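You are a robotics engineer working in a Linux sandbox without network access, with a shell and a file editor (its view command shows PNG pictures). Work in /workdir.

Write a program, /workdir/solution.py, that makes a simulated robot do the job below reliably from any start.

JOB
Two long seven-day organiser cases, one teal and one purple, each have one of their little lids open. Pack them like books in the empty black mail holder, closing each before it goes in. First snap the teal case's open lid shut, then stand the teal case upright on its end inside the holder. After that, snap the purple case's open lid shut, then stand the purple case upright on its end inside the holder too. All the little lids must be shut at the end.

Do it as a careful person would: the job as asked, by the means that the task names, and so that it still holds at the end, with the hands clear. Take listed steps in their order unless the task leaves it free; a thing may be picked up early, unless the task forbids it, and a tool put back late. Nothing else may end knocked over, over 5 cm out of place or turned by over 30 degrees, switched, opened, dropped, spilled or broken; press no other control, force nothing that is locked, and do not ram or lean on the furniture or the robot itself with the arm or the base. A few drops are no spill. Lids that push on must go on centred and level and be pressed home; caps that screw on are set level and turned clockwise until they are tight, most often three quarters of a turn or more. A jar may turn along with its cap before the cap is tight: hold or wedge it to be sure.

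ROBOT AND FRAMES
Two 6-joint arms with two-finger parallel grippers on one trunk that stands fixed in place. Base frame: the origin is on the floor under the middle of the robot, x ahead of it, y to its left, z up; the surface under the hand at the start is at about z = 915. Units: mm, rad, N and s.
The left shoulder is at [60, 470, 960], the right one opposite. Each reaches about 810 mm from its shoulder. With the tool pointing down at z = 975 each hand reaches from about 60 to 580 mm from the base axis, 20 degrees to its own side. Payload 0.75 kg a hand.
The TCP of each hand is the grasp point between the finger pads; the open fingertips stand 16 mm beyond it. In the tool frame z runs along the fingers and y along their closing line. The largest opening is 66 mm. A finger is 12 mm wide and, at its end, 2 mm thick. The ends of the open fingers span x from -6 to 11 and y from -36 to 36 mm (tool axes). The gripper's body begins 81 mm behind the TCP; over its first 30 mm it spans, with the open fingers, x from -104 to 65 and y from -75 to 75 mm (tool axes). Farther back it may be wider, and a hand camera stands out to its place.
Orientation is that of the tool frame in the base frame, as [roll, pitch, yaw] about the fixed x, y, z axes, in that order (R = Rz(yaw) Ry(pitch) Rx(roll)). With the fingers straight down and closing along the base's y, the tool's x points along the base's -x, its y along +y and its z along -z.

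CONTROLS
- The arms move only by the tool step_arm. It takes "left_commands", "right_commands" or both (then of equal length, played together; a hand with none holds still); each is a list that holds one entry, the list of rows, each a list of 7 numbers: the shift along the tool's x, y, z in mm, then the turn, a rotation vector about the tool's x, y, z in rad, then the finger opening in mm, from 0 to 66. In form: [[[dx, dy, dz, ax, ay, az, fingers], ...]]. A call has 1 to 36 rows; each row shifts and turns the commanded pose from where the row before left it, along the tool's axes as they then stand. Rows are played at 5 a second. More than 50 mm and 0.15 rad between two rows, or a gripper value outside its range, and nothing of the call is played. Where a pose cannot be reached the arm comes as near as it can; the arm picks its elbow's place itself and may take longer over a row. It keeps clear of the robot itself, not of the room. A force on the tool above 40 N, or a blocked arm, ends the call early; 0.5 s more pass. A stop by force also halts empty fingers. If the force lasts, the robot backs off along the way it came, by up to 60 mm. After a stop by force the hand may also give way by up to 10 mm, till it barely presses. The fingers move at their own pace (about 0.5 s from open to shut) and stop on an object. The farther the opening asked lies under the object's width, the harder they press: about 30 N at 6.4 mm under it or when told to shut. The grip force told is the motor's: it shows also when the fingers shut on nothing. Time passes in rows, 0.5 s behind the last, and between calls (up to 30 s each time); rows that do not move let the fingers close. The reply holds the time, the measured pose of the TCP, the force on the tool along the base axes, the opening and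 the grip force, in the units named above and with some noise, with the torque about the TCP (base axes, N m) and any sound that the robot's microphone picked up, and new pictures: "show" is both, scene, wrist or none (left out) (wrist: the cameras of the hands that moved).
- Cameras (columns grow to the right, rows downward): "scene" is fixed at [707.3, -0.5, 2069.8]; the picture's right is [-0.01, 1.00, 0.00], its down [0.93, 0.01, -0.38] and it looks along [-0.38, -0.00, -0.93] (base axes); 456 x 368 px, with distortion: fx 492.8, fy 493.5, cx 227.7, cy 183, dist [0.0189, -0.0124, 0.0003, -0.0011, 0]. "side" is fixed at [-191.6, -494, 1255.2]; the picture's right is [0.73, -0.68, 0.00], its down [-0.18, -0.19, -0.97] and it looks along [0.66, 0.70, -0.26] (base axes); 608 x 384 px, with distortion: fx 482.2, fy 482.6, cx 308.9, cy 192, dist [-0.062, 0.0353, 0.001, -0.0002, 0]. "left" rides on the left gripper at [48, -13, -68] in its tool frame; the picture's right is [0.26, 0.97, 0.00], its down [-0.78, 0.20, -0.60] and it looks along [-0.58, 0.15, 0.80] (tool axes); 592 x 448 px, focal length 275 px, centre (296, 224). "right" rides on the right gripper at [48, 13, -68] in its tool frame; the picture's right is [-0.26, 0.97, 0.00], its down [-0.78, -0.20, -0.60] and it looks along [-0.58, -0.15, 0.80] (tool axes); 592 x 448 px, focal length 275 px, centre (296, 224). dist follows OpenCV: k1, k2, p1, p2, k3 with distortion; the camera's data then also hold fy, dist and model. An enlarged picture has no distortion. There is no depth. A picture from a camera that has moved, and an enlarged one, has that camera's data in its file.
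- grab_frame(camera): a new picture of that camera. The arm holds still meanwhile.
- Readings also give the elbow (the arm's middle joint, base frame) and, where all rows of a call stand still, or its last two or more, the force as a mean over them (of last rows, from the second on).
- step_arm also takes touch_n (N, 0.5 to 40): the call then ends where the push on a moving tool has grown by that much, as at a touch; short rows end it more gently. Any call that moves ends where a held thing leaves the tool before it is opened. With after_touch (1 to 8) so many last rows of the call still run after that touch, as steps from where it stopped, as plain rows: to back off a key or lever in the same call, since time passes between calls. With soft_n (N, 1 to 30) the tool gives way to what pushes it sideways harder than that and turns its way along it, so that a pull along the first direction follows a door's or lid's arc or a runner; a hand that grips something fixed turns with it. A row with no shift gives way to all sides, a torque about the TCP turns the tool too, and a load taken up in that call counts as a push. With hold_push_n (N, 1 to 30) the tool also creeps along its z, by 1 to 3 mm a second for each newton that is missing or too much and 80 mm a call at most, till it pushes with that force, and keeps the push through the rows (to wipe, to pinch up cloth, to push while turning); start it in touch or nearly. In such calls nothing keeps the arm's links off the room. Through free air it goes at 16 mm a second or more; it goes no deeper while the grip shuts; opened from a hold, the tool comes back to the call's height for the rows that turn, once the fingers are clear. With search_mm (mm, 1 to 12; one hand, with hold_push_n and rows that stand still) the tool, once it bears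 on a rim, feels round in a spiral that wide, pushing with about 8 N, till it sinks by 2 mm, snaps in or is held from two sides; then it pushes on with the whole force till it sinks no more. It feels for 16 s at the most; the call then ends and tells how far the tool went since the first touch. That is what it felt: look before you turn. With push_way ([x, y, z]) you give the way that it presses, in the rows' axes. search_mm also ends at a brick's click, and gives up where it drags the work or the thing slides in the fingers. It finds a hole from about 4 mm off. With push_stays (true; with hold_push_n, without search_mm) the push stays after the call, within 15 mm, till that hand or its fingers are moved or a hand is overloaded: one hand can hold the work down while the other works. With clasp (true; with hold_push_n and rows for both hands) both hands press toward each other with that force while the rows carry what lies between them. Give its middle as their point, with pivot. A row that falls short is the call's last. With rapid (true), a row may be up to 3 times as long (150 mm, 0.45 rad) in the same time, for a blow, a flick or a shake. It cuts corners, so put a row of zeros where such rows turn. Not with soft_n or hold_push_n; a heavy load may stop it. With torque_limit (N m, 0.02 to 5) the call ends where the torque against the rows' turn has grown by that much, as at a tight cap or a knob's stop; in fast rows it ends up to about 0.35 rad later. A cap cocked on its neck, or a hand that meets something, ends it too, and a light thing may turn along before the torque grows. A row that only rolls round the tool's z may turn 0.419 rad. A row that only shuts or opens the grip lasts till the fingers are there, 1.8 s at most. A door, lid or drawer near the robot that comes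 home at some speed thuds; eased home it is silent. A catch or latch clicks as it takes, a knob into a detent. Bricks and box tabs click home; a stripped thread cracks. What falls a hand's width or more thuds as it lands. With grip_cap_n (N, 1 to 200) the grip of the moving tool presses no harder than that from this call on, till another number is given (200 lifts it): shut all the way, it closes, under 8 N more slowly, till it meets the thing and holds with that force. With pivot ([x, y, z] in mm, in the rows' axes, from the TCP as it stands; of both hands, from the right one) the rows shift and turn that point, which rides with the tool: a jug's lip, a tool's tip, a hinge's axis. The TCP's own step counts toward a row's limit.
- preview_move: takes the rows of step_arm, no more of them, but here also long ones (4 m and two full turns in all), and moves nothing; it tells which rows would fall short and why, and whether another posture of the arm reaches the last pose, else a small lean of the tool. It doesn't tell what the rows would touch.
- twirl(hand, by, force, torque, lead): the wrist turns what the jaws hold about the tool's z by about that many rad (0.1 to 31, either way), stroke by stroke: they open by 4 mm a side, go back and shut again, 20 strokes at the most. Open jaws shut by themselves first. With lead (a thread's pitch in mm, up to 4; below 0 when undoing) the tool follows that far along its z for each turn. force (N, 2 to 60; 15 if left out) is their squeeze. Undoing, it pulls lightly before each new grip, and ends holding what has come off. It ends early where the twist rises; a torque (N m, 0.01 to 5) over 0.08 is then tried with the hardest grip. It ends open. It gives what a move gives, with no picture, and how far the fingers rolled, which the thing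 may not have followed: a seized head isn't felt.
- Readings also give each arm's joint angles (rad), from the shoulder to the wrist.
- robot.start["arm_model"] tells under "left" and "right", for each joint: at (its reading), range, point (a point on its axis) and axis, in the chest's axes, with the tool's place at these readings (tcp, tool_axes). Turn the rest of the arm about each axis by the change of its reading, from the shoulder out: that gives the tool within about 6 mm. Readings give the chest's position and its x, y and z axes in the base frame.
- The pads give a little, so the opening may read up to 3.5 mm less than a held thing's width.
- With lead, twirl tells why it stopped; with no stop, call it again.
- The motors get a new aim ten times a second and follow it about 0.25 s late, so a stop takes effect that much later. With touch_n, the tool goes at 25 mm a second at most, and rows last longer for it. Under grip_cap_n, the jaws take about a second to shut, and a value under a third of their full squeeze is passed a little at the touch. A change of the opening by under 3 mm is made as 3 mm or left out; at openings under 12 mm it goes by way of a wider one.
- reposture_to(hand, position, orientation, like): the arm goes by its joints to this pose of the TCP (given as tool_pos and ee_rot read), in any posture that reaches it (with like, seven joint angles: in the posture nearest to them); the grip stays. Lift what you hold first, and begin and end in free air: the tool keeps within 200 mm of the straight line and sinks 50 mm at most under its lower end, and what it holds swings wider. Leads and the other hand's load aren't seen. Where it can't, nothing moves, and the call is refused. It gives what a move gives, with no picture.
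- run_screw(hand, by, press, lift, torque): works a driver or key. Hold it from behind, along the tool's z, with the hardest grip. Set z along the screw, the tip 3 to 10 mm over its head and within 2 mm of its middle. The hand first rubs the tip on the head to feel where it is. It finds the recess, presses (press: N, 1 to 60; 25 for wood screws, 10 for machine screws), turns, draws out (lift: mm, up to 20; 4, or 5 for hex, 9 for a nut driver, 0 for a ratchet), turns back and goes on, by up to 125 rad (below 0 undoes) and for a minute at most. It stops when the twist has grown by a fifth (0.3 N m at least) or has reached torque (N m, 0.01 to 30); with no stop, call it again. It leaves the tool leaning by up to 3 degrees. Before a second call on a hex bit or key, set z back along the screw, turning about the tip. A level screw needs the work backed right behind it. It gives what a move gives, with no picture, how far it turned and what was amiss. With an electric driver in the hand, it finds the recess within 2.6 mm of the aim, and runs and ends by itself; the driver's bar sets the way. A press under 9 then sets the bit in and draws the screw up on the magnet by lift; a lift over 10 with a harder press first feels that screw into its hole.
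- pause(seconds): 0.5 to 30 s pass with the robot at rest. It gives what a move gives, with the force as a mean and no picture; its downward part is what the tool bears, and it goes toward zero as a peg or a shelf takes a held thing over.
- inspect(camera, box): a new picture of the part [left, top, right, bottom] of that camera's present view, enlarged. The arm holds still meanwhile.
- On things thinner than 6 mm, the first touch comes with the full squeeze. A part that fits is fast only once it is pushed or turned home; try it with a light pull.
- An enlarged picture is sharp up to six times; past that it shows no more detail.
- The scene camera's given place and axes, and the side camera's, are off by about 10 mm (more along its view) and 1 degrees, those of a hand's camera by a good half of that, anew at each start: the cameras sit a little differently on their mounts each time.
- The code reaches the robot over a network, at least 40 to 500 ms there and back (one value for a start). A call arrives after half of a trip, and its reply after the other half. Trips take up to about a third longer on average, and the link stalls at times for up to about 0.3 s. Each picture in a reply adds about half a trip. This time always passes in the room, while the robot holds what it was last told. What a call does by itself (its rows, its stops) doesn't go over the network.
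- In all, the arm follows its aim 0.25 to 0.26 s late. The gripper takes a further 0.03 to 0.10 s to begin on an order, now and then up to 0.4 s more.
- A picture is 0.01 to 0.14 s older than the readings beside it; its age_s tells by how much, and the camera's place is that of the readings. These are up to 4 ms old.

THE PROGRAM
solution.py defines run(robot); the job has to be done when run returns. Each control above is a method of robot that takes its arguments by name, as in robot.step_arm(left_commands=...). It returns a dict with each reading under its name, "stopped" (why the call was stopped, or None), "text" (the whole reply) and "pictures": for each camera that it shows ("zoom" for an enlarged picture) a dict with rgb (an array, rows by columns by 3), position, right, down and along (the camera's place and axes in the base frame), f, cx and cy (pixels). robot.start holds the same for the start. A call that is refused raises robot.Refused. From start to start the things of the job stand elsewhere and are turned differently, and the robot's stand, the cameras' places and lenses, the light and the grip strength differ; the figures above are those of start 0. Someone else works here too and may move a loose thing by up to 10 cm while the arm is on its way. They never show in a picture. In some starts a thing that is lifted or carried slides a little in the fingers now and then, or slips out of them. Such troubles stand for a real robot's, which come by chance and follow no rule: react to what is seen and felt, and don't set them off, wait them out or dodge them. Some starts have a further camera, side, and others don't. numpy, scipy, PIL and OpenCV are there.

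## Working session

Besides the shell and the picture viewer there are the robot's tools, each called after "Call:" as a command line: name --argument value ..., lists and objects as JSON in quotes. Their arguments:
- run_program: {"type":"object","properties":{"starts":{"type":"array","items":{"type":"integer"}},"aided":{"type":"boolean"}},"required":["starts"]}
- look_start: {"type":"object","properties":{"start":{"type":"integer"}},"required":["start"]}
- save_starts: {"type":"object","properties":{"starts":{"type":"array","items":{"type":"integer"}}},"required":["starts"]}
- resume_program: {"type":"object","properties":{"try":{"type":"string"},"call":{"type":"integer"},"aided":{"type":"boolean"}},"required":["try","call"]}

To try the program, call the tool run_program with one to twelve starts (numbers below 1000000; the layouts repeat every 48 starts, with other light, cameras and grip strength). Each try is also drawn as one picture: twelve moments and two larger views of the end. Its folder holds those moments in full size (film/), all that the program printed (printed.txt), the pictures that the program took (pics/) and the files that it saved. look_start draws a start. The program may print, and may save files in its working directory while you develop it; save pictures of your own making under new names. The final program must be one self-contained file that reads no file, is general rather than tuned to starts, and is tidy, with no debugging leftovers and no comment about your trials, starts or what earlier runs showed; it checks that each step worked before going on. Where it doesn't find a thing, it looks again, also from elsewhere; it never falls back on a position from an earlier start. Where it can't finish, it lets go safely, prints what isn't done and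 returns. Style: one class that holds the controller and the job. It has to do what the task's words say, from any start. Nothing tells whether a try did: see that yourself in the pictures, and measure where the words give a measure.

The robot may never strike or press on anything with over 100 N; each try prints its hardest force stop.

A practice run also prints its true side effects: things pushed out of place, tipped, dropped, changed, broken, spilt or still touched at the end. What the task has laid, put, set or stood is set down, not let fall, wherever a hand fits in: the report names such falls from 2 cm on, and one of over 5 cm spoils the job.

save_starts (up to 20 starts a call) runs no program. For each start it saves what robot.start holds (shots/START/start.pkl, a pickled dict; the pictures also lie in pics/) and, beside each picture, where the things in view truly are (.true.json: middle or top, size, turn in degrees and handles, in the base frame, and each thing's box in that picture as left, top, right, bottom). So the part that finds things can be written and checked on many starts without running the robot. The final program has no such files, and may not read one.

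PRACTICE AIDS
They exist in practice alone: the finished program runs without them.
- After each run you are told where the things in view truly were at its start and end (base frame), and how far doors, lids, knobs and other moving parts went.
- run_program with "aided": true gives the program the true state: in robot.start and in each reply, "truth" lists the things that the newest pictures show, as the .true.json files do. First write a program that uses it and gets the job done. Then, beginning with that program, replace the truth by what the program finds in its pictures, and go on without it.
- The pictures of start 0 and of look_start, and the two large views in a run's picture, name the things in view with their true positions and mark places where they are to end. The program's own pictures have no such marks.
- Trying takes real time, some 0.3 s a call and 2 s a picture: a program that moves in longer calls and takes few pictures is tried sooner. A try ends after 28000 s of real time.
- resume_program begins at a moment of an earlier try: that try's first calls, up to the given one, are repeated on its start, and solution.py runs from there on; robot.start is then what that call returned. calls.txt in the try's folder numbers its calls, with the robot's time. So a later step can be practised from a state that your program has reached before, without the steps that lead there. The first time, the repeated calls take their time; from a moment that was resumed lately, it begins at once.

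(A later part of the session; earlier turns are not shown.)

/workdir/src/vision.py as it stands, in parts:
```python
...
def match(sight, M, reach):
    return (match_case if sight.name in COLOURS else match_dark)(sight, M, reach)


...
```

Call:
run_program --starts '[112,108,113,101,136,115,103,100,99,75]' --aided true

```text
start 112: the program ran to its end; ended at 424 s after 270 calls; force stops 0; side effects: spare organiser is still touched; spare organiser fri is still touched; spare organiser sat is still touched; picture: runs/012_start112/film.png
truly, at the start (base frame, mm): wednesday lid middle [317.0, 204.0, 971.0], turned to 70.0 degrees (shut 0.0, open 110.0); pill organiser middle [312.0, 216.0, 928.0], turned -156.0 degrees; mail holder top [216.0, 315.0, 919.0], turned 45.0 degrees; spare friday lid middle [371.0, 99.0, 971.0], turned to 70.0 degrees (shut 0.0, open 110.0); pill organiser middle [410.0, 156.0, 928.0], turned -135.0 degrees; supper plan note middle [456.0, 612.0, 1100.0], turned -45.0 degrees; leaf magnet middle [453.0, 608.0, 1213.0], turned -45.0 degrees; pizza magnet middle [592.0, 472.0, 1105.0], turned -45.0 degrees; lawn magnet middle [589.0, 476.0, 1025.0], turned -45.0 degrees; plumber magnet middle [596.0, 469.0, 1185.0], turned -45.0 degrees; mail holder middle [216.0, 315.0, 1040.0], turned 45.0 degrees; sunday lid middle [402.0, 265.0, 943.0], turned to -0.0 degrees (shut 0.0, open 110.0); monday lid middle [371.0, 251.0, 943.0], turned to -0.0 degrees (shut 0.0, open 110.0); tuesday lid middle [340.0, 237.0, 943.0], turned to -0.0 degrees (shut 0.0, open 110.0); spare sunday lid middle [476.0, 233.0, 943.0], turned to -0.0 degrees (shut 0.0, open 110.0); bath salts jar middle [622.0, 318.0, 1010.0],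 turned -115.0 degrees
truly, at the end (base frame, mm): wednesday lid middle [264.0, 341.0, 1038.0], turned to 0.0 degrees (shut 0.0, open 110.0); pill organiser middle [258.0, 357.0, 1038.0], turned 113.0 degrees; mail holder top [216.0, 315.0, 919.0], turned 45.0 degrees; spare friday lid middle [-34.0, 332.0, 1096.0], turned to -0.0 degrees (shut 0.0, open 110.0); pill organiser middle [-28.0, 355.0, 1030.0], turned -123.0 degrees; spare saturday lid middle [-35.0, 329.0, 1130.0], turned to 0.0 degrees (shut 0.0, open 110.0); spare thursday lid middle [-32.0, 335.0, 1062.0], turned to 0.0 degrees (shut 0.0, open 110.0); spare wednesday lid middle [-30.0, 338.0, 1028.0], turned to 0.0 degrees (shut 0.0, open 110.0); spare tuesday lid middle [-28.0, 341.0, 995.0], turned to 0.0 degrees (shut 0.0, open 110.0); spare monday lid middle [-26.0, 343.0, 961.0], turned to 0.0 degrees (shut 0.0, open 110.0); spare sunday lid middle [-24.0, 346.0, 927.0], turned to 0.0 degrees (shut 0.0, open 110.0); mail holder middle [216.0, 315.0, 1040.0], turned 45.0 degrees; sunday lid middle [264.0, 341.0, 1140.0], turned to 0.0 degrees (shut 0.0, open 110.0); monday lid middle [264.0, 341.0, 1106.0], turned to 0.0 degrees (shut 0.0, open 110.0); tuesday lid middle [264.0, 341.0, 1072.0], turned to 0.0 degrees (shut 0.0, open 110.0); thursday lid middle [264.0, 341.0, 1004.0], turned to 0.0 degrees (shut 0.0, open 110.0)
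truly, parts that move: wednesday lid turns from 0 (shut) to 110 (open) degrees: 70 at the start, -0 to 70 on the way, 0 at the end; spare friday lid turns from 0 (shut) to 110 (open) degrees: 70 at the start, -0 to 70 on the way, -0 at the end; sunday lid turns from 0 (shut) to 110 (open) degrees: -0 at the start, -0 to -0 on the way, 0 at the end; monday lid turns from 0 (shut) to 110 (open) degrees: -0 at the start, -0 to -0 on the way, 0 at the end; tuesday lid turns from 0 (shut) to 110 (open) degrees: -0 at the start, -0 to -0 on the way, 0 at the end; spare sunday lid turns from 0 (shut) to 110 (open) degrees: -0 at the start, -0 to -0 on the way, 0 at the end; thursday lid turns from 0 (shut) to 110 (open) degrees: -0 at the start, -0 to -0 on the way, 0 at the end; spare monday lid turns from 0 (shut) to 110 (open) degrees: -0 at the start, -0 to -0 on the way, 0 at the end
setback: the left arm fell short
setback: the left arm fell short
setback: the left arm fell short
setback: the left arm fell short
setback: the left arm fell short

start 108: the program ran to its end; ended at 623 s after 393 calls; force stops 3, the hardest at 40 N; side effects: none; picture: runs/012_start108/film.png
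truly, at the start (base frame, mm): wednesday lid middle [352.0, 237.0, 971.0], turned to 70.0 degrees (shut 0.0, open 110.0); pill organiser middle [359.0, 226.0, 928.0], turned 35.0 degrees; mail holder top [216.0, 244.0, 919.0], turned 45.0 degrees; spare friday lid middle [446.0, 182.0, 971.0], turned to 70.0 degrees (shut 0.0, open 110.0); pill organiser middle [414.0, 120.0, 928.0], turned 52.0 degrees; mail holder middle [216.0, 244.0, 1040.0], turned 45.0 degrees; thursday lid middle [392.0, 239.0, 943.0], turned to -0.0 degrees (shut 0.0, open 110.0); friday lid middle [419.0, 259.0, 943.0], turned to -0.0 degrees (shut 0.0, open 110.0); tuesday lid middle [336.0, 200.0, 943.0], turned to -0.0 degrees (shut 0.0, open 110.0); saturday lid middle [447.0, 278.0, 943.0], turned to -0.0 degrees (shut 0.0, open 110.0); monday lid middle [308.0, 180.0, 943.0], turned to -0.0 degrees (shut 0.0, open 110.0); sunday lid middle [281.0, 161.0, 943.0], turned to -0.0 degrees (shut 0.0, open 110.0); supper plan note middle [456.0, 541.0, 1100.0], turned -45.0 degrees; leaf magnet middle [453.0, 538.0, 1213.0], turned -45.0 degrees; spare saturday lid middle [483.0, 196.0, 943.0], turned to -0.0 degrees (shut 0.0, open 110.0); spare thursday lid middle [442.0, 142.0, 943.0], turned to -0.0 degrees (shut 0.0, open 110.0)
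truly, at the end (base frame, mm): wednesday lid middle [200.0, 197.0, 1038.0], turned to 0.0 degrees (shut 0.0, open 110.0); pill organiser middle [199.0, 214.0, 1038.0], turned 94.0 degrees; mail holder top [216.0, 244.0, 919.0], turned 45.0 degrees; spare friday lid middle [486.0, 158.0, 943.0], turned to -0.0 degrees (shut 0.0, open 110.0); pill organiser middle [441.0, 106.0, 928.0], turned 56.0 degrees; sunday lid middle [200.0, 197.0, 1140.0], turned to -0.0 degrees (shut 0.0, open 110.0); monday lid middle [200.0, 197.0, 1106.0], turned to 0.0 degrees (shut 0.0, open 110.0); tuesday lid middle [200.0, 197.0, 1072.0], turned to 0.0 degrees (shut 0.0, open 110.0); mail holder middle [216.0, 244.0, 1040.0], turned 45.0 degrees; thursday lid middle [200.0, 197.0, 1004.0], turned to 0.0 degrees (shut 0.0, open 110.0); friday lid middle [200.0, 197.0, 970.0], turned to 0.0 degrees (shut 0.0, open 110.0); saturday lid middle [200.0, 197.0, 936.0], turned to 0.0 degrees (shut 0.0, open 110.0)
truly, parts that move: wednesday lid turns from 0 (shut) to 110 (open) degrees: 70 at the start, -0 to 70 on the way, 0 at the end; spare friday lid turns from 0 (shut) to 110 (open) degrees: 70 at the start, -0 to 70 on the way, -0 at the end; thursday lid turns from 0 (shut) to 110 (open) degrees: -0 at the start, -0 to -0 on the way, 0 at the end; friday lid turns from 0 (shut) to 110 (open) degrees: -0 at the start, -0 to -0 on the way, 0 at the end; tuesday lid turns from 0 (shut) to 110 (open) degrees: -0 at the start, -0 to -0 on the way, 0 at the end; saturday lid turns from 0 (shut) to 110 (open) degrees: -0 at the start, -0 to -0 on the way, 0 at the end; monday lid turns from 0 (shut) to 110 (open) degrees: -0 at the start, -0 to -0 on the way, 0 at the end; sunday lid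 turns from 0 (shut) to 110 (open) degrees: -0 at the start, -0 to -0 on the way, -0 at the end
setback: stopped in row 8 (left hand): the force on the tool passed its limit at 40 N (the readings are from after the stop); the commanded pose is now the measured one
setback: stopped in row 8 (left hand): the force on the tool passed its limit at 40 N (the readings are from after the stop); the commanded pose is now the measured one
setback: the lid of the purple case has not snapped shut
setback: the lid of the purple case has not snapped shut
setback: stopped in row 8 (left hand): the force on the tool passed its limit at 40 N (the readings are from after the stop); the commanded pose is now the measured one

start 113: the program ran to its end; ended at 533 s after 304 calls; force stops 0; side effects: spare organiser is still touched; spare organiser sun is still touched; spare organiser mon is still touched; picture: runs/012_start113/film.png
truly, at the start (base frame, mm): wednesday lid middle [366.0, 227.0, 971.0], turned to 70.0 degrees (shut 0.0, open 110.0); pill organiser middle [371.0, 216.0, 928.0], turned 24.0 degrees; mail holder top [286.0, 315.0, 919.0], turned 45.0 degrees; spare friday lid middle [498.0, 193.0, 971.0], turned to 70.0 degrees (shut 0.0, open 110.0); pill organiser middle [465.0, 132.0, 928.0], turned 51.0 degrees; mail holder middle [286.0, 315.0, 1040.0], turned 45.0 degrees; tuesday lid middle [343.0, 195.0, 943.0], turned to -0.0 degrees (shut 0.0, open 110.0); monday lid middle [312.0, 181.0, 943.0], turned to -0.0 degrees (shut 0.0, open 110.0); thursday lid middle [406.0, 222.0, 943.0], turned to -0.0 degrees (shut 0.0, open 110.0); sunday lid middle [281.0, 167.0, 943.0], turned to -0.0 degrees (shut 0.0, open 110.0); friday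 lid middle [437.0, 235.0, 943.0], turned to -0.0 degrees (shut 0.0, open 110.0); saturday lid middle [468.0, 249.0, 943.0], turned to -0.0 degrees (shut 0.0, open 110.0); spare thursday lid middle [492.0, 153.0, 943.0], turned to -0.0 degrees (shut 0.0, open 110.0); spare wednesday lid middle [471.0, 127.0, 943.0], turned to -0.0 degrees (shut 0.0, open 110.0); spare tuesday lid middle [449.0, 101.0, 943.0], turned to -0.0 degrees (shut 0.0, open 110.0); spare saturday lid middle [536.0, 206.0, 943.0], turned to -0.0 degrees (shut 0.0, open 110.0)
truly, at the end (base frame, mm): wednesday lid middle [343.0, 347.0, 1038.0], turned to 0.0 degrees (shut 0.0, open 110.0); pill organiser middle [326.0, 352.0, 1038.0], turned -19.0 degrees; mail holder top [286.0, 315.0, 919.0], turned 45.0 degrees; spare friday lid middle [-49.0, 375.0, 945.0], turned to 0.0 degrees (shut 0.0, open 110.0); pill organiser middle [-36.0, 373.0, 1014.0], turned 81.0 degrees; spare sunday lid middle [-53.0, 347.0, 1113.0], turned to 0.0 degrees (shut 0.0, open 110.0); spare monday lid middle [-52.0, 353.0, 1079.0], turned to 0.0 degrees (shut 0.0, open 110.0); spare tuesday lid middle [-52.0, 358.0, 1046.0], turned to 0.0 degrees (shut 0.0, open 110.0); spare wednesday lid middle [-51.0, 364.0, 1012.0], turned to 0.0 degrees (shut 0.0, open 110.0); spare thursday lid middle [-50.0, 370.0, 979.0], turned to 0.0 degrees (shut 0.0, open 110.0); spare saturday lid middle [-48.0, 381.0, 911.0], turned to 0.0 degrees (shut 0.0, open 110.0); mail holder middle [286.0, 315.0, 1040.0], turned 45.0 degrees; friday lid middle [343.0, 347.0, 1106.0], turned to 0.0 degrees (shut 0.0, open 110.0); saturday lid middle [343.0, 347.0, 1140.0], turned to 0.0 degrees (shut 0.0, open 110.0); thursday lid middle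 [343.0, 347.0, 1072.0], turned to 0.0 degrees (shut 0.0, open 110.0); tuesday lid middle [343.0, 347.0, 1004.0], turned to 0.0 degrees (shut 0.0, open 110.0)
truly, parts that move: wednesday lid turns from 0 (shut) to 110 (open) degrees: 70 at the start, -0 to 70 on the way, 0 at the end; spare friday lid turns from 0 (shut) to 110 (open) degrees: 70 at the start, -0 to 70 on the way, 0 at the end; tuesday lid turns from 0 (shut) to 110 (open) degrees: -0 at the start, -0 to -0 on the way, 0 at the end; monday lid turns from 0 (shut) to 110 (open) degrees: -0 at the start, -0 to -0 on the way, 0 at the end; thursday lid turns from 0 (shut) to 110 (open) degrees: -0 at the start, -0 to -0 on the way, 0 at the end; sunday lid turns from 0 (shut) to 110 (open) degrees: -0 at the start, -0 to -0 on the way, 0 at the end; friday lid turns from 0 (shut) to 110 (open) degrees: -0 at the start, -0 to -0 on the way, 0 at the end; saturday lid turns from 0 (shut) to 110 (open) degrees: -0 at the start, -0 to -0 on the way, 0 at the end
setback: the left arm fell short
setback: there is no clear way for the left arm
setback: there is no clear way for the left arm
setback: there is no clear way for the left arm
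setback: there is no clear way for the left arm

start 101: the program ran to its end; ended at 572 s after 342 calls; force stops 0; side effects: none; picture: runs/012_start101/film.png
truly, at the start (base frame, mm): wednesday lid middle [432.0, 162.0, 971.0], turned to 70.0 degrees (shut 0.0, open 110.0); pill organiser middle [421.0, 168.0, 928.0], turned -118.0 degrees; mail holder top [286.0, 244.0, 919.0], turned 45.0 degrees; spare friday lid middle [487.0, 49.0, 971.0], turned to 70.0 degrees (shut 0.0, open 110.0); pill organiser middle [517.0, 111.0, 928.0], turned -126.0 degrees; mail holder middle [286.0, 244.0, 1040.0], turned 45.0 degrees; tuesday lid middle [430.0, 201.0, 943.0], turned to -0.0 degrees (shut 0.0, open 110.0); monday lid middle [446.0, 231.0, 943.0], turned to -0.0 degrees (shut 0.0, open 110.0); thursday lid middle [397.0, 142.0, 943.0], turned to -0.0 degrees (shut 0.0, open 110.0); sunday lid middle [462.0, 261.0, 943.0], turned to -0.0 degrees (shut 0.0, open 110.0); friday lid middle [381.0, 112.0, 943.0], turned to -0.0 degrees (shut 0.0, open 110.0); saturday lid middle [365.0, 82.0, 943.0], turned to -0.0 degrees (shut 0.0, open 110.0); spare wednesday lid middle [510.0, 116.0, 943.0], turned to -0.0 degrees (shut 0.0, open 110.0); spare tuesday lid middle [530.0, 143.0, 943.0], turned to -0.0 degrees (shut 0.0, open 110.0); spare thursday lid middle [490.0, 88.0, 943.0], turned to -0.0 degrees (shut 0.0, open 110.0); spare monday lid middle [550.0, 171.0, 943.0], turned to -0.0 degrees (shut 0.0, open 110.0)
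truly, at the end (base frame, mm): wednesday lid middle [335.0, 268.0, 1038.0], turned to 0.0 degrees (shut 0.0, open 110.0); pill organiser middle [331.0, 285.0, 1038.0], turned -43.0 degrees; spare friday lid middle [268.0, 201.0, 970.0], turned to 0.0 degrees (shut 0.0, open 110.0); pill organiser middle [265.0, 218.0, 1038.0], turned -42.0 degrees; spare monday lid middle [268.0, 201.0, 1106.0], turned to 0.0 degrees (shut 0.0, open 110.0); spare sunday lid middle [268.0, 201.0, 1140.0], turned to 0.0 degrees (shut 0.0, open 110.0); spare tuesday lid middle [268.0, 201.0, 1072.0], turned to 0.0 degrees (shut 0.0, open 110.0); spare wednesday lid middle [268.0, 201.0, 1038.0], turned to 0.0 degrees (shut 0.0, open 110.0); mail holder middle [286.0, 244.0, 1040.0], turned 45.0 degrees; spare thursday lid middle [268.0, 201.0, 1004.0], turned to 0.0 degrees (shut 0.0, open 110.0); monday lid middle [335.0, 268.0, 1106.0], turned to 0.0 degrees (shut 0.0, open 110.0); sunday lid middle [335.0, 268.0, 1140.0], turned to 0.0 degrees (shut 0.0, open 110.0); spare saturday lid middle [268.0, 201.0, 936.0], turned to 0.0 degrees (shut 0.0, open 110.0); tuesday lid middle [335.0, 268.0, 1072.0], turned to 0.0 degrees (shut 0.0, open 110.0); thursday lid middle [335.0, 268.0, 1004.0], turned to 0.0 degrees (shut 0.0, open 110.0); friday lid middle [335.0, 268.0, 970.0], turned to 0.0 degrees (shut 0.0, open 110.0)
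truly, parts that move: wednesday lid turns from 0 (shut) to 110 (open) degrees: 70 at the start, -0 to 70 on the way, 0 at the end; spare friday lid turns from 0 (shut) to 110 (open) degrees: 70 at the start, -0 to 70 on the way, 0 at the end; tuesday lid turns from 0 (shut) to 110 (open) degrees: -0 at the start, -0 to -0 on the way, 0 at the end; monday lid turns from 0 (shut) to 110 (open) degrees: -0 at the start, -0 to -0 on the way, 0 at the end; thursday lid turns from 0 (shut) to 110 (open) degrees: -0 at the start, -0 to -0 on the way, 0 at the end; sunday lid turns from 0 (shut) to 110 (open) degrees: -0 at the start, -0 to -0 on the way, 0 at the end; friday lid turns from 0 (shut) to 110 (open) degrees: -0 at the start, -0 to -0 on the way, 0 at the end; saturday lid turns from 0 (shut) to 110 (open) degrees: -0 at the start, -0 to -0 on the way, 0 at the end
setback: the purple case has been moved

start 136: the program ran to its end; ended at 521 s after 352 calls; force stops 0; side effects: spare organiser is still touched; spare organiser sun is still touched; spare organiser mon is still touched; picture: runs/012_start136/film.png
truly, at the start (base frame, mm): wednesday lid middle [305.0, 273.0, 971.0], turned to 70.0 degrees (shut 0.0, open 110.0); pill organiser middle [315.0, 266.0, 928.0], turned 55.0 degrees; mail holder top [216.0, 315.0, 919.0], turned 45.0 degrees; spare friday lid middle [396.0, 168.0, 971.0], turned to 70.0 degrees (shut 0.0, open 110.0); pill organiser middle [443.0, 218.0, 928.0], turned -144.0 degrees; saturday lid middle [381.0, 345.0, 943.0], turned to -0.0 degrees (shut 0.0, open 110.0); friday lid middle [361.0, 317.0, 943.0], turned to -0.0 degrees (shut 0.0, open 110.0); mail holder middle [216.0, 315.0,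 1040.0], turned 45.0 degrees; thursday lid middle [342.0, 289.0, 943.0], turned to -0.0 degrees (shut 0.0, open 110.0); supper plan note middle [456.0, 612.0, 1100.0], turned -45.0 degrees; pizza magnet middle [592.0, 472.0, 1105.0], turned -45.0 degrees; tuesday lid middle [303.0, 233.0, 943.0], turned to -0.0 degrees (shut 0.0, open 110.0); lawn magnet middle [589.0, 476.0, 1025.0], turned -45.0 degrees; spare tuesday lid middle [466.0, 245.0, 943.0], turned to -0.0 degrees (shut 0.0, open 110.0); spare monday lid middle [493.0, 265.0, 943.0], turned to -0.0 degrees (shut 0.0, open 110.0); spare wednesday lid middle [439.0, 225.0, 943.0], turned to -0.0 degrees (shut 0.0, open 110.0)
truly, at the end (base frame, mm): wednesday lid middle [195.0, 290.0, 1038.0], turned to 0.0 degrees (shut 0.0, open 110.0); pill organiser middle [192.0, 308.0, 1038.0], turned 100.0 degrees; mail holder top [216.0, 315.0, 919.0], turned 45.0 degrees; spare friday lid middle [-38.0, 352.0, 954.0], turned to 0.0 degrees (shut 0.0, open 110.0); pill organiser middle [-26.0, 352.0, 1024.0], turned 63.0 degrees; spare sunday lid middle [-47.0, 334.0, 1123.0], turned to -0.0 degrees (shut 0.0, open 110.0); spare monday lid middle [-45.0, 338.0, 1089.0], turned to 0.0 degrees (shut 0.0, open 110.0); spare tuesday lid middle [-44.0, 341.0, 1056.0], turned to 0.0 degrees (shut 0.0, open 110.0); spare wednesday lid middle [-42.0, 345.0, 1022.0], turned to 0.0 degrees (shut 0.0, open 110.0); spare thursday lid middle [-40.0, 348.0, 988.0], turned to 0.0 degrees (shut 0.0, open 110.0); spare saturday lid middle [-36.0, 355.0, 921.0], turned to 0.0 degrees (shut 0.0, open 110.0); monday lid middle [195.0, 290.0, 1106.0], turned to 0.0 degrees (shut 0.0, open 110.0); sunday lid middle [195.0, 290.0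, 1140.0], turned to 0.0 degrees (shut 0.0, open 110.0); tuesday lid middle [195.0, 290.0, 1072.0], turned to 0.0 degrees (shut 0.0, open 110.0); thursday lid middle [195.0, 290.0, 1004.0], turned to 0.0 degrees (shut 0.0, open 110.0); mail holder middle [216.0, 315.0, 1040.0], turned 45.0 degrees
truly, parts that move: wednesday lid turns from 0 (shut) to 110 (open) degrees: 70 at the start, -0 to 70 on the way, 0 at the end; spare friday lid turns from 0 (shut) to 110 (open) degrees: 70 at the start, -0 to 70 on the way, 0 at the end; saturday lid turns from 0 (shut) to 110 (open) degrees: -0 at the start, -0 to -0 on the way, 0 at the end; friday lid turns from 0 (shut) to 110 (open) degrees: -0 at the start, -0 to -0 on the way, 0 at the end; thursday lid turns from 0 (shut) to 110 (open) degrees: -0 at the start, -0 to -0 on the way, 0 at the end; tuesday lid turns from 0 (shut) to 110 (open) degrees: -0 at the start, -0 to -0 on the way, 0 at the end; spare tuesday lid turns from 0 (shut) to 110 (open) degrees: -0 at the start, -0 to -0 on the way, 0 at the end; spare monday lid turns from 0 (shut) to 110 (open) degrees: -0 at the start, -0 to -0 on the way, 0 at the end
setback: the teal case is not seen where it should be
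setback: the purple case has been moved
setback: the left arm fell short
setback: the left arm fell short
setback: the left arm fell short

start 115: the program ran to its end; ended at 400 s after 272 calls; force stops 1, the hardest at 40 N; side effects: none; picture: runs/012_start115/film.png
truly, at the start (base frame, mm): wednesday lid middle [323.0, 209.0, 971.0], turned to 70.0 degrees (shut 0.0, open 110.0); pill organiser middle [332.0, 201.0, 928.0], turned 51.0 degrees; mail holder top [216.0, 244.0, 919.0], turned 45.0 degrees; spare friday lid middle [445.0, 126.0, 971.0], turned to 70.0 degrees (shut 0.0, open 110.0); pill organiser middle [390.0, 84.0, 928.0], turned 26.0 degrees; mail holder middle [216.0, 244.0, 1040.0], turned 45.0 degrees; thursday lid middle [360.0, 222.0, 943.0], turned to -0.0 degrees (shut 0.0, open 110.0); friday lid middle [382.0, 248.0, 943.0], turned to -0.0 degrees (shut 0.0, open 110.0); saturday lid middle [403.0, 275.0, 943.0], turned to -0.0 degrees (shut 0.0, open 110.0); tuesday lid middle [317.0, 169.0, 943.0], turned to -0.0 degrees (shut 0.0, open 110.0); monday lid middle [296.0, 143.0, 943.0], turned to -0.0 degrees (shut 0.0, open 110.0); sunday lid middle [274.0, 117.0, 943.0], turned to -0.0 degrees (shut 0.0, open 110.0); leaf magnet middle [453.0, 538.0, 1213.0], turned -45.0 degrees; plumber magnet middle [596.0, 398.0, 1185.0], turned -45.0 degrees; supper plan note middle [456.0, 541.0, 1100.0], turned -45.0 degrees; spare thursday lid middle [424.0, 92.0, 943.0], turned to -0.0 degrees (shut 0.0, open 110.0)
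truly, at the end (base frame, mm): wednesday lid middle [272.0, 280.0, 1038.0], turned to 0.0 degrees (shut 0.0, open 110.0); pill organiser middle [255.0, 286.0, 1038.0], turned 133.0 degrees; spare friday lid middle [191.0, 211.0, 970.0], turned to 0.0 degrees (shut 0.0, open 110.0); pill organiser middle [195.0, 228.0, 1038.0], turned -43.0 degrees; spare monday lid middle [191.0, 211.0, 1106.0], turned to 0.0 degrees (shut 0.0, open 110.0); spare sunday lid middle [191.0, 211.0, 1140.0], turned to 0.0 degrees (shut 0.0, open 110.0); spare tuesday lid middle [191.0, 211.0, 1072.0], turned to 0.0 degrees (shut 0.0, open 110.0); spare wednesday lid middle [191.0, 211.0, 1038.0], turned to 0.0 degrees (shut 0.0, open 110.0); spare thursday lid middle [191.0, 211.0, 1004.0], turned to 0.0 degrees (shut 0.0, open 110.0); mail holder middle [216.0, 244.0, 1040.0], turned 45.0 degrees; friday lid middle [272.0, 280.0, 1106.0], turned to 0.0 degrees (shut 0.0, open 110.0); spare saturday lid middle [191.0, 211.0, 936.0], turned to 0.0 degrees (shut 0.0, open 110.0); saturday lid middle [272.0, 280.0, 1140.0], turned to 0.0 degrees (shut 0.0, open 110.0); thursday lid middle [272.0, 280.0, 1072.0], turned to 0.0 degrees (shut 0.0, open 110.0); tuesday lid middle [272.0, 280.0, 1004.0], turned to 0.0 degrees (shut 0.0, open 110.0); monday lid middle [272.0, 280.0, 970.0], turned to 0.0 degrees (shut 0.0, open 110.0)
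truly, parts that move: wednesday lid turns from 0 (shut) to 110 (open) degrees: 70 at the start, -0 to 70 on the way, 0 at the end; spare friday lid turns from 0 (shut) to 110 (open) degrees: 70 at the start, -0 to 70 on the way, 0 at the end; thursday lid turns from 0 (shut) to 110 (open) degrees: -0 at the start, -0 to -0 on the way, 0 at the end; friday lid turns from 0 (shut) to 110 (open) degrees: -0 at the start, -0 to -0 on the way, 0 at the end; saturday lid turns from 0 (shut) to 110 (open) degrees: -0 at the start, -0 to -0 on the way, 0 at the end; tuesday lid turns from 0 (shut) to 110 (open) degrees: -0 at the start, -0 to -0 on the way, 0 at the end; monday lid turns from 0 (shut) to 110 (open) degrees: -0 at the start, -0 to -0 on the way, 0 at the end; sunday lid turns from 0 (shut) to 110 (open) degrees: -0 at the start, -0 to -0 on the way, 0 at the end
setback: stopped in row 5 (left hand): the force on the tool passed its limit at 40 N (the readings are from after the stop); the commanded pose is now the measured one
setback: the purple case has been moved

start 103: the program ran to its end; ended at 409 s after 262 calls; force stops 1, the hardest at 43 N; side effects: none; picture: runs/012_start103/film.png
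truly, at the start (base frame, mm): wednesday lid middle [512.0, -22.0, 971.0], turned to 70.0 degrees (shut 0.0, open 110.0); pill organiser middle [514.0, -34.0, 928.0], turned 8.0 degrees; mail holder top [475.0, 120.0, 919.0], turned 0.0 degrees; spare friday lid middle [569.0, -107.0, 971.0], turned to 70.0 degrees (shut 0.0, open 110.0); pill organiser middle [501.0, -118.0, 928.0], turned -1.0 degrees; spare sunday lid middle [399.0, -124.0, 943.0], turned to -0.0 degrees (shut 0.0, open 110.0); mail holder middle [475.0, 120.0, 1040.0], turned 0.0 degrees; sunday lid middle [414.0, -57.0, 943.0], turned to -0.0 degrees (shut 0.0, open 110.0); spare monday lid middle [433.0, -125.0, 943.0], turned to -0.0 degrees (shut 0.0, open 110.0); monday lid middle [448.0, -52.0, 943.0], turned to -0.0 degrees (shut 0.0, open 110.0); spare tuesday lid middle [467.0, -126.0, 943.0], turned to -0.0 degrees (shut 0.0, open 110.0); tuesday lid middle [481.0, -47.0, 943.0], turned to -0.0 degrees (shut 0.0, open 110.0); spare wednesday lid middle [501.0, -126.0, 943.0], turned to -0.0 degrees (shut 0.0, open 110.0); sun lotion tube middle [505.0, -265.0, 965.0], turned -155.0 degrees; spare thursday lid middle [535.0, -127.0, 943.0], turned to -0.0 degrees (shut 0.0, open 110.0); thursday lid middle [549.0, -38.0, 943.0], turned to -0.0 degrees (shut 0.0, open 110.0)
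truly, at the end (base frame, mm): wednesday lid middle [494.0, 110.0, 1038.0], turned to 0.0 degrees (shut 0.0, open 110.0); pill organiser middle [505.0, 124.0, 1038.0], turned 55.0 degrees; spare friday lid middle [570.0, -134.0, 943.0], turned to -0.0 degrees (shut 0.0, open 110.0); pill organiser middle [503.0, -122.0, 928.0], turned -4.0 degrees
truly, parts that move: wednesday lid turns from 0 (shut) to 110 (open) degrees: 70 at the start, -0 to 70 on the way, 0 at the end; spare friday lid turns from 0 (shut) to 110 (open) degrees: 70 at the start, 0 to 70 on the way, -0 at the end; spare sunday lid turns from 0 (shut) to 110 (open) degrees: -0 at the start, -0 to -0 on the way, -0 at the end; sunday lid turns from 0 (shut) to 110 (open) degrees: -0 at the start, -0 to -0 on the way, 0 at the end; spare monday lid turns from 0 (shut) to 110 (open) degrees: -0 at the start, -0 to -0 on the way, -0 at the end; monday lid turns from 0 (shut) to 110 (open) degrees: -0 at the start, -0 to -0 on the way, 0 at the end; spare tuesday lid turns from 0 (shut) to 110 (open) degrees: -0 at the start, -0 to -0 on the way, -0 at the end; tuesday lid turns from 0 (shut) to 110 (open) degrees: -0 at the start, -0 to -0 on the way, 0 at the end
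setback: the holder has been moved
setback: the right hand is held up
setback: stopped in row 7 (right hand): the force on the tool passed its limit at 43 N (the readings are from after the stop); the commanded pose is now the measured one
setback: the lid of the purple case has not snapped shut
setback: the lid of the purple case has not snapped shut

start 100: the program ran to its end; ended at 315 s after 204 calls; force stops 0; side effects: none; picture: runs/012_start100/film.png
truly, at the start (base frame, mm): wednesday lid middle [397.0, 42.0, 971.0], turned to 70.0 degrees (shut 0.0, open 110.0); pill organiser middle [402.0, 31.0, 928.0], turned 24.0 degrees; mail holder top [425.0, 170.0, 919.0], turned 0.0 degrees; spare friday lid middle [382.0, -93.0, 971.0], turned to 70.0 degrees (shut 0.0, open 110.0); pill organiser middle [450.0, -80.0, 928.0], turned 180.0 degrees; spare saturday lid middle [348.0, -72.0, 943.0], turned to -0.0 degrees (shut 0.0, open 110.0); sunday lid middle [312.0, -19.0, 943.0], turned to -0.0 degrees (shut 0.0, open 110.0); monday lid middle [343.0, -5.0, 943.0], turned to -0.0 degrees (shut 0.0, open 110.0); mail holder middle [425.0, 170.0, 1040.0], turned 0.0 degrees; spare thursday lid middle [416.0, -72.0, 943.0], turned to -0.0 degrees (shut 0.0, open 110.0); tuesday lid middle [374.0, 9.0, 943.0], turned to -0.0 degrees (shut 0.0, open 110.0); spare wednesday lid middle [450.0, -72.0, 943.0], turned to -0.0 degrees (shut 0.0, open 110.0); sun lotion tube middle [455.0, -215.0, 965.0], turned -155.0 degrees; thursday lid middle [436.0, 37.0, 943.0], turned to -0.0 degrees (shut 0.0, open 110.0); spare tuesday lid middle [484.0, -72.0, 943.0], turned to -0.0 degrees (shut 0.0, open 110.0); friday lid middle [467.0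, 51.0, 943.0], turned to -0.0 degrees (shut 0.0, open 110.0)
truly, at the end (base frame, mm): wednesday lid middle [445.0, 160.0, 1038.0], turned to 0.0 degrees (shut 0.0, open 110.0); pill organiser middle [456.0, 174.0, 1038.0], turned -79.0 degrees; mail holder top [425.0, 170.0, 919.0], turned 0.0 degrees; spare friday lid middle [373.0, 155.0, 1106.0], turned to 0.0 degrees (shut 0.0, open 110.0); pill organiser middle [367.0, 171.0, 1038.0], turned 98.0 degrees; spare saturday lid middle [373.0, 155.0, 1140.0], turned to 0.0 degrees (shut 0.0, open 110.0); spare thursday lid middle [373.0, 155.0, 1072.0], turned to 0.0 degrees (shut 0.0, open 110.0); spare wednesday lid middle [373.0, 155.0, 1038.0], turned to 0.0 degrees (shut 0.0, open 110.0); spare tuesday lid middle [373.0, 155.0, 1004.0], turned to -0.0 degrees (shut 0.0, open 110.0); spare monday lid middle [373.0, 155.0, 970.0], turned to 0.0 degrees (shut 0.0, open 110.0)
truly, parts that move: wednesday lid turns from 0 (shut) to 110 (open) degrees: 70 at the start, -0 to 70 on the way, 0 at the end; spare friday lid turns from 0 (shut) to 110 (open) degrees: 70 at the start, -0 to 70 on the way, 0 at the end; spare saturday lid turns from 0 (shut) to 110 (open) degrees: -0 at the start, -0 to -0 on the way, 0 at the end; sunday lid turns from 0 (shut) to 110 (open) degrees: -0 at the start, -0 to -0 on the way, 0 at the end; monday lid turns from 0 (shut) to 110 (open) degrees: -0 at the start, -0 to -0 on the way, 0 at the end; spare thursday lid turns from 0 (shut) to 110 (open) degrees: -0 at the start, -0 to -0 on the way, 0 at the end; tuesday lid turns from 0 (shut) to 110 (open) degrees: -0 at the start, -0 to -0 on the way, 0 at the end; spare wednesday lid turns from 0 (shut) to 110 (open) degrees: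 -0 at the start, -0 to -0 on the way, 0 at the end

start 99: the program ran to its end; ended at 552 s after 348 calls; force stops 1, the hardest at 40 N; side effects: spare organiser is still touched; spare organiser fri is still touched; spare organiser sat is still touched; picture: runs/012_start99/film.png
truly, at the start (base frame, mm): wednesday lid middle [522.0, -87.0, 971.0], turned to 70.0 degrees (shut 0.0, open 110.0); pill organiser middle [523.0, -74.0, 928.0], turned 175.0 degrees; mail holder top [375.0, 19.0, 919.0], turned 0.0 degrees; spare friday lid middle [311.0, -250.0, 971.0], turned to 70.0 degrees (shut 0.0, open 110.0); pill organiser middle [376.0, -225.0, 928.0], turned -170.0 degrees; mail holder middle [375.0, 19.0, 1040.0], turned 0.0 degrees; craft glue bottle middle [455.0, -450.0, 990.0], turned 180.0 degrees; sun lotion tube middle [405.0, -365.0, 965.0], turned -155.0 degrees; hand cream tube middle [470.0, -345.0, 982.0], turned -165.0 degrees; saturday lid middle [422.0, -57.0, 943.0], turned to -0.0 degrees (shut 0.0, open 110.0); supplement bottle middle [580.0, -465.0, 970.0], turned 180.0 degrees; powder jar middle [605.0, -375.0, 982.0], turned -120.0 degrees; spare wednesday lid middle [374.0, -217.0, 943.0], turned to -0.0 degrees (shut 0.0, open 110.0); spare thursday lid middle [341.0, -223.0, 943.0], turned to -0.0 degrees (shut 0.0, open 110.0); spare tuesday lid middle [408.0, -211.0, 943.0], turned to -0.0 degrees (shut 0.0, open 110.0); friday lid middle [456.0, -60.0, 943.0], turned to -0.0 degrees (shut 0.0, open 110.0)
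truly, at the end (base frame, mm): wednesday lid middle [342.0, 12.0, 1038.0], turned to 0.0 degrees (shut 0.0, open 110.0); pill organiser middle [334.0, 28.0, 1038.0], turned -67.0 degrees; mail holder top [375.0, 19.0, 919.0], turned 0.0 degrees; spare friday lid middle [-37.0, -208.0, 1146.0], turned to 0.0 degrees (shut 0.0, open 110.0); pill organiser middle [-19.0, -272.0, 1124.0], turned 111.0 degrees; spare saturday lid middle [-49.0, -176.0, 1149.0], turned to 0.0 degrees (shut 0.0, open 110.0); spare thursday lid middle [-25.0, -240.0, 1143.0], turned to -0.0 degrees (shut 0.0, open 110.0); spare wednesday lid middle [-13.0, -271.0, 1140.0], turned to -0.0 degrees (shut 0.0, open 110.0); spare tuesday lid middle [-1.0, -303.0, 1137.0], turned to -0.0 degrees (shut 0.0, open 110.0); spare monday lid middle [11.0, -335.0, 1134.0], turned to -0.0 degrees (shut 0.0, open 110.0); spare sunday lid middle [22.0, -366.0, 1131.0], turned to -0.0 degrees (shut 0.0, open 110.0); saturday lid middle [342.0, 12.0, 1140.0], turned to 0.0 degrees (shut 0.0, open 110.0); friday lid middle [342.0, 12.0, 1106.0], turned to 0.0 degrees (shut 0.0, open 110.0); thursday lid middle [342.0, 12.0, 1072.0], turned to 0.0 degrees (shut 0.0, open 110.0)
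truly, parts that move: wednesday lid turns from 0 (shut) to 110 (open) degrees: 70 at the start, -0 to 70 on the way, 0 at the end; spare friday lid turns from 0 (shut) to 110 (open) degrees: 70 at the start, -0 to 70 on the way, 0 at the end; saturday lid turns from 0 (shut) to 110 (open) degrees: -0 at the start, -0 to -0 on the way, 0 at the end; spare wednesday lid turns from 0 (shut) to 110 (open) degrees: -0 at the start, -0 to -0 on the way, -0 at the end; spare thursday lid turns from 0 (shut) to 110 (open) degrees: -0 at the start, -0 to -0 on the way, -0 at the end; spare tuesday lid turns from 0 (shut) to 110 (open) degrees: -0 at the start, -0 to -0 on the way, -0 at the end; friday lid turns from 0 (shut) to 110 (open) degrees: -0 at the start, -0 to -0 on the way, 0 at the end; spare monday lid turns from 0 (shut) to 110 (open) degrees: -0 at the start, -0 to -0 on the way, -0 at the end
setback: stopped in row 1 (right hand): the force on the tool passed its limit at 40 N (the readings are from after the stop); the commanded pose is now the measured one
setback: the fingers have missed the teal case
setback: the teal case is not seen where it should be
setback: the purple case is not seen where it should be
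setback: the purple case is not seen where it should be

start 75: the program ran to its end; ended at 162 s after 83 calls; force stops 0; side effects: none; picture: runs/012_start75/film.png
truly, at the start (base frame, mm): wednesday lid middle [509.0, -89.0, 971.0], turned to 70.0 degrees (shut 0.0, open 110.0); pill organiser middle [511.0, -77.0, 928.0], turned 172.0 degrees; mail holder top [375.0, 20.0, 919.0], turned 0.0 degrees; spare friday lid middle [417.0, -259.0, 971.0], turned to 70.0 degrees (shut 0.0, open 110.0); pill organiser middle [468.0, -212.0, 928.0], turned -148.0 degrees; spare saturday lid middle [377.0, -259.0, 943.0], turned to -0.0 degrees (shut 0.0, open 110.0); sun lotion tube middle [405.0, -365.0, 965.0], turned -155.0 degrees; spare thursday lid middle [435.0, -223.0, 943.0], turned to -0.0 degrees (shut 0.0, open 110.0); hand cream tube middle [470.0, -345.0, 982.0], turned -165.0 degrees; spare wednesday lid middle [464.0, -205.0, 943.0], turned to -0.0 degrees (shut 0.0, open 110.0); spare tuesday lid middle [492.0, -187.0, 943.0], turned to -0.0 degrees (shut 0.0, open 110.0); craft glue bottle middle [455.0, -450.0, 990.0], turned -180.0 degrees; spare monday lid middle [521.0, -169.0, 943.0], turned to -0.0 degrees (shut 0.0, open 110.0); saturday lid middle [411.0, -55.0, 943.0], turned to -0.0 degrees (shut 0.0, open 110.0); friday lid middle [445.0, -59.0, 943.0], turned to -0.0 degrees (shut 0.0, open 110.0); thursday lid middle [478.0, -64.0, 943.0], turned to -0.0 degrees (shut 0.0, open 110.0)
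truly, at the end (base frame, mm): wednesday lid middle [517.0, -62.0, 937.0], turned to 0.0 degrees (shut 0.0, open 110.0); pill organiser middle [513.0, -79.0, 940.0], turned 169.0 degrees; mail holder top [375.0, 20.0, 919.0], turned 0.0 degrees; spare friday lid middle [414.0, -266.0, 971.0], turned to 70.0 degrees (shut 0.0, open 110.0); pill organiser middle [468.0, -223.0, 928.0], turned -152.0 degrees; mail holder middle [375.0, 20.0, 1040.0], turned 0.0 degrees; spare saturday lid middle [375.0, -264.0, 943.0], turned to -0.0 degrees (shut 0.0, open 110.0)
truly, parts that move: wednesday lid turns from 0 (shut) to 110 (open) degrees: 70 at the start, -0 to 70 on the way, 0 at the end; spare friday lid turns from 0 (shut) to 110 (open) degrees: 70 at the start, 70 to 70 on the way, 70 at the end; spare saturday lid turns from 0 (shut) to 110 (open) degrees: -0 at the start, -0 to -0 on the way, -0 at the end; spare thursday lid turns from 0 (shut) to 110 (open) degrees: -0 at the start, -0 to -0 on the way, -0 at the end; spare wednesday lid turns from 0 (shut) to 110 (open) degrees: -0 at the start, -0 to -0 on the way, -0 at the end; spare tuesday lid turns from 0 (shut) to 110 (open) degrees: -0 at the start, -0 to -0 on the way, -0 at the end; spare monday lid turns from 0 (shut) to 110 (open) degrees: -0 at the start, -0 to -0 on the way, -0 at the end; saturday lid turns from 0 (shut) to 110 (open) degrees: -0 at the start, -0 to -0 on the way, 0 at the end
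setback: the teal case has been moved
setback: the fingers have missed the teal case
setback: the teal case is not to be seen
setback: the teal case is not to be seen
setback: the teal case is not to be seen
```

```bash
cd /workdir
cat > dev/tr.sh <<'E'
#!/bin/bash
# tr.sh RUN FROM TO [looks]
awk -v a=$2 -v b=$3 '{ if (match($0,/#[0-9]+/)) n=substr($0,RSTART+1,RLENGTH-1)+0; if (n>=a && n<=b) print }' /workdir/runs/$1/trace.txt | { [ -n "$4" ] && cat || grep -v "^   look"; } | sed -E 's/ \(the readings are from.*//; /^  found/ s/ e[tph]\(.*//' | cut -c1-${W:-210}
E
chmod +x dev/tr.sh; dev/tr.sh 012_start75 10 83 1; dev/tr.sh 012_start108 215 400 | grep -v "found holder"
```

```text
  found teal #12 (507 -77 915|-0.0 0.1 172.2) {3: 70} 
  found purple #12 (464 -212 915|-0.0 -0.0 -147.3) {5: 70} 
  found holder #12 (370 21 915|0.0 0.1 0.2) {} 
shut_lid teal #12 t=24
  plan_closing 0s right risk 0.3 z[ 0.  -0.5 -0.9] x[-1.  0. -0.]
   look #23 s1.8 t:160/187,239/281,202/239 p:44/73,189/223,22/31 h:92/160,193/213,104/123 skew(-2 2 0|0.3 1.1 0.4) et(-1 2 -0|-0.8 0.0 0.4) ep(1 1 -1|-0.5 -0.4 0.6) eh(-2 2 0|0.0 0.2 0.5)
   look #31 s0.9 t:85/102 p:57/76 h:1/19 skew(-2 2 -1|0.6 1.2 0.2) et(-1 2 -0|-0.8 0.0 0.2) ep(1 1 -1|-0.5 -0.4 0.7) eh(-2 2 0|0.0 0.2 0.5)
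   press 9 #37 (1 3 -10|1.1 -0.6 -0.1) [14.0, 8.8, 15.5]
     ! 38 ['heard'] None
   press 13 #38 (-0 1 -2|0.6 -0.4 -0.1) [15.8, 8.8, 19.0]
PRINT setback: the teal case has been moved
survey  #43 t=80
  found teal #50 (510 -73 915|-0.1 0.1 172.2) {} 
  found purple #50 (468 -209 915|0.0 -0.0 -147.1) {5: 70} 
  found holder #50 (374 23 915|0.0 0.1 0.4) {} 
take teal #50 t=94
  plan_standing 3s right risk 7.8 from (136,-97,172) grasp [-36.9  -3.8  29.6] z[-0.3 -0.2 -0.9] x[ 1.  -0.1 -0.2] goal (-20,-155,-165)
   look #59 s2.4 t:96/116,194/268,155/175 p:36/36,189/223,22/31 h:97/160,191/212,0/0 skew(1 13 -4|-1.4 -1.0 0.4) et(0 3 -0|-0.6 0.0 0.3) ep(1 2 -0|-0.5 -0.4 0.6) eh(-1 3 0|0.0 0.2 0.5)
   look #61 s0.4 t:172/204 p:12/14 h:0/0 skew(1 13 -4|-1.2 -0.9 0.3) et(0 3 -0|-0.6 0.0 0.3) ep(1 2 -0|-0.5 -0.4 0.5) eh(-1 3 0|0.0 0.2 0.5)
PRINT setback: the fingers have missed the teal case
back_off  #69 t=136
survey  #72 t=144
PRINT setback: the teal case is not to be seen
survey  #79 t=154
PRINT setback: the teal case is not to be seen
survey  #81 t=154
PRINT setback: the teal case is not to be seen
end #83 real 563s {'grab_frame:scene': (1, 2.2), 'grab_frame:side': (1, 2.0), 'inspect:scene': (9, 5.7), 'inspect:side': (9, 2.0), 'step_arm:': (56, 7.4), 'grab_frame:right': (7, 1.4)}
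   press 9 #236 (4 -3 -6|-1.1 -1.4 0.1) [1.7, 1.2, 13.1]
   press 13 #237 (1 -1 -1|-0.5 -0.4 0.2) [4.3, 0.3, 17.9]
   press 18 #238 (2 -2 0|-0.8 -0.8 0.3) [5.7, -0.3, 22.5]
     ! 239 ['heard'] stopped in row 8 (left hand): the force on the tool passed its limit at 40 N
PRINT setback: stopped in row 8 (left hand): the force on the tool passed its limit at 40 N
back_off  #239 t=357
survey  #241 t=365
  found purple #247 (430 105 915|0.0 -0.1 57.5) {5: 4} 
shut_lid purple #247 t=376
  plan_closing 0s left risk 1.3 z[-0.5 -0.6 -0.6] x[-0.9  0.4  0.4]
   press 9 #267 (2 -2 -0|-1.0 -0.8 0.1) [-4.5, 0.1, 13.1]
   press 13 #268 (2 -1 -0|-0.5 -0.7 -0.1) [0.8, 0.1, 17.4]
   press 18 #269 (1 -1 -0|-0.5 -0.7 -0.0) [-3.6, 2.3, 23.3]
   press 24 #270 (3 -1 -1|-1.0 -1.3 0.1) [-6.8, 3.7, 30.3]
     ! 271 [] stopped in row 8 (left hand): the force on the tool passed its limit at 40 N
PRINT setback: stopped in row 8 (left hand): the force on the tool passed its limit at 40 N
back_off  #271 t=418
survey  #273 t=425
  found purple #280 (430 111 915|0.0 -0.0 57.7) {5: 4} 
shut_lid purple #280 t=436
  plan_closing 0s left risk 0.8 z[-0.5 -0.4 -0.8] x[-0.9  0.3  0.4]
   press 9 #301 (3 -2 -8|-1.0 -0.8 0.2) [2.0, -1.0, 13.1]
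   press 13 #302 (3 -2 -0|-0.6 -0.9 0.2) [3.6, -1.7, 16.9]
   press 18 #303 (2 -1 -2|-0.8 -0.8 0.2) [5.4, -1.6, 22.3]
   press 24 #304 (0 -0 -0|-0.5 -0.6 -0.1) [4.0, -0.3, 29.4]
   press 30 #305 (1 -1 -0|-0.6 -0.9 -0.2) [2.4, 0.7, 36.3]
PRINT setback: the lid of the purple case has not snapped shut
survey  #310 t=481
  found purple #318 (432 111 915|0.0 -0.0 58.4) {5: 4} 
shut_lid purple #318 t=496
  plan_closing 0s left risk 1.0 z[-0.5 -0.4 -0.8] x[ 0.9 -0.2 -0.4]
   press 9 #341 (3 -0 -25|-0.3 -0.2 -0.1) [1.3, -1.3, 9.2]
   press 13 #342 (4 -2 -0|-1.2 -1.3 0.4) [4.1, -2.4, 17.4]
   press 18 #343 (3 -2 -1|-0.9 -1.0 0.1) [2.7, -3.6, 21.5]
   press 24 #344 (1 -1 -1|-0.8 -0.7 -0.1) [1.6, -1.5, 31.5]
   press 30 #345 (1 -0 -0|-0.4 -0.5 -0.0) [0.5, 1.3, 36.5]
PRINT setback: the lid of the purple case has not snapped shut
survey  #350 t=545
  found purple #359 (433 112 915|0.0 -0.0 58.5) {5: 4} 
shut_lid purple #359 t=561
  plan_closing 0s left risk 1.4 z[-0.5 -0.6 -0.6] x[ 0.4 -0.8  0.4]
   press 9 #380 (2 -2 -13|-0.9 -0.8 0.1) [0.4, -0.1, 13.4]
   press 13 #381 (2 -1 0|-0.7 -0.6 0.0) [1.6, 0.3, 17.3]
   press 18 #382 (1 -0 -0|-0.6 -0.8 0.1) [-2.2, 2.6, 23.6]
   press 24 #383 (3 -2 -0|-1.0 -1.3 0.1) [-3.9, 2.4, 31.2]
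     ! 384 [] stopped in row 8 (left hand): the force on the tool passed its limit at 40 N
PRINT setback: stopped in row 8 (left hand): the force on the tool passed its limit at 40 N
end #393 real 2227s {'grab_frame:scene': (1, 1.8), 'grab_frame:side': (1, 1.6), 'inspect:scene': (33, 1.8), 'inspect:side': (33, 1.6), 'step_arm:': (285, 6.8), 'grab_frame:left': (23, 1.2), 'grab_frame:right': 
```

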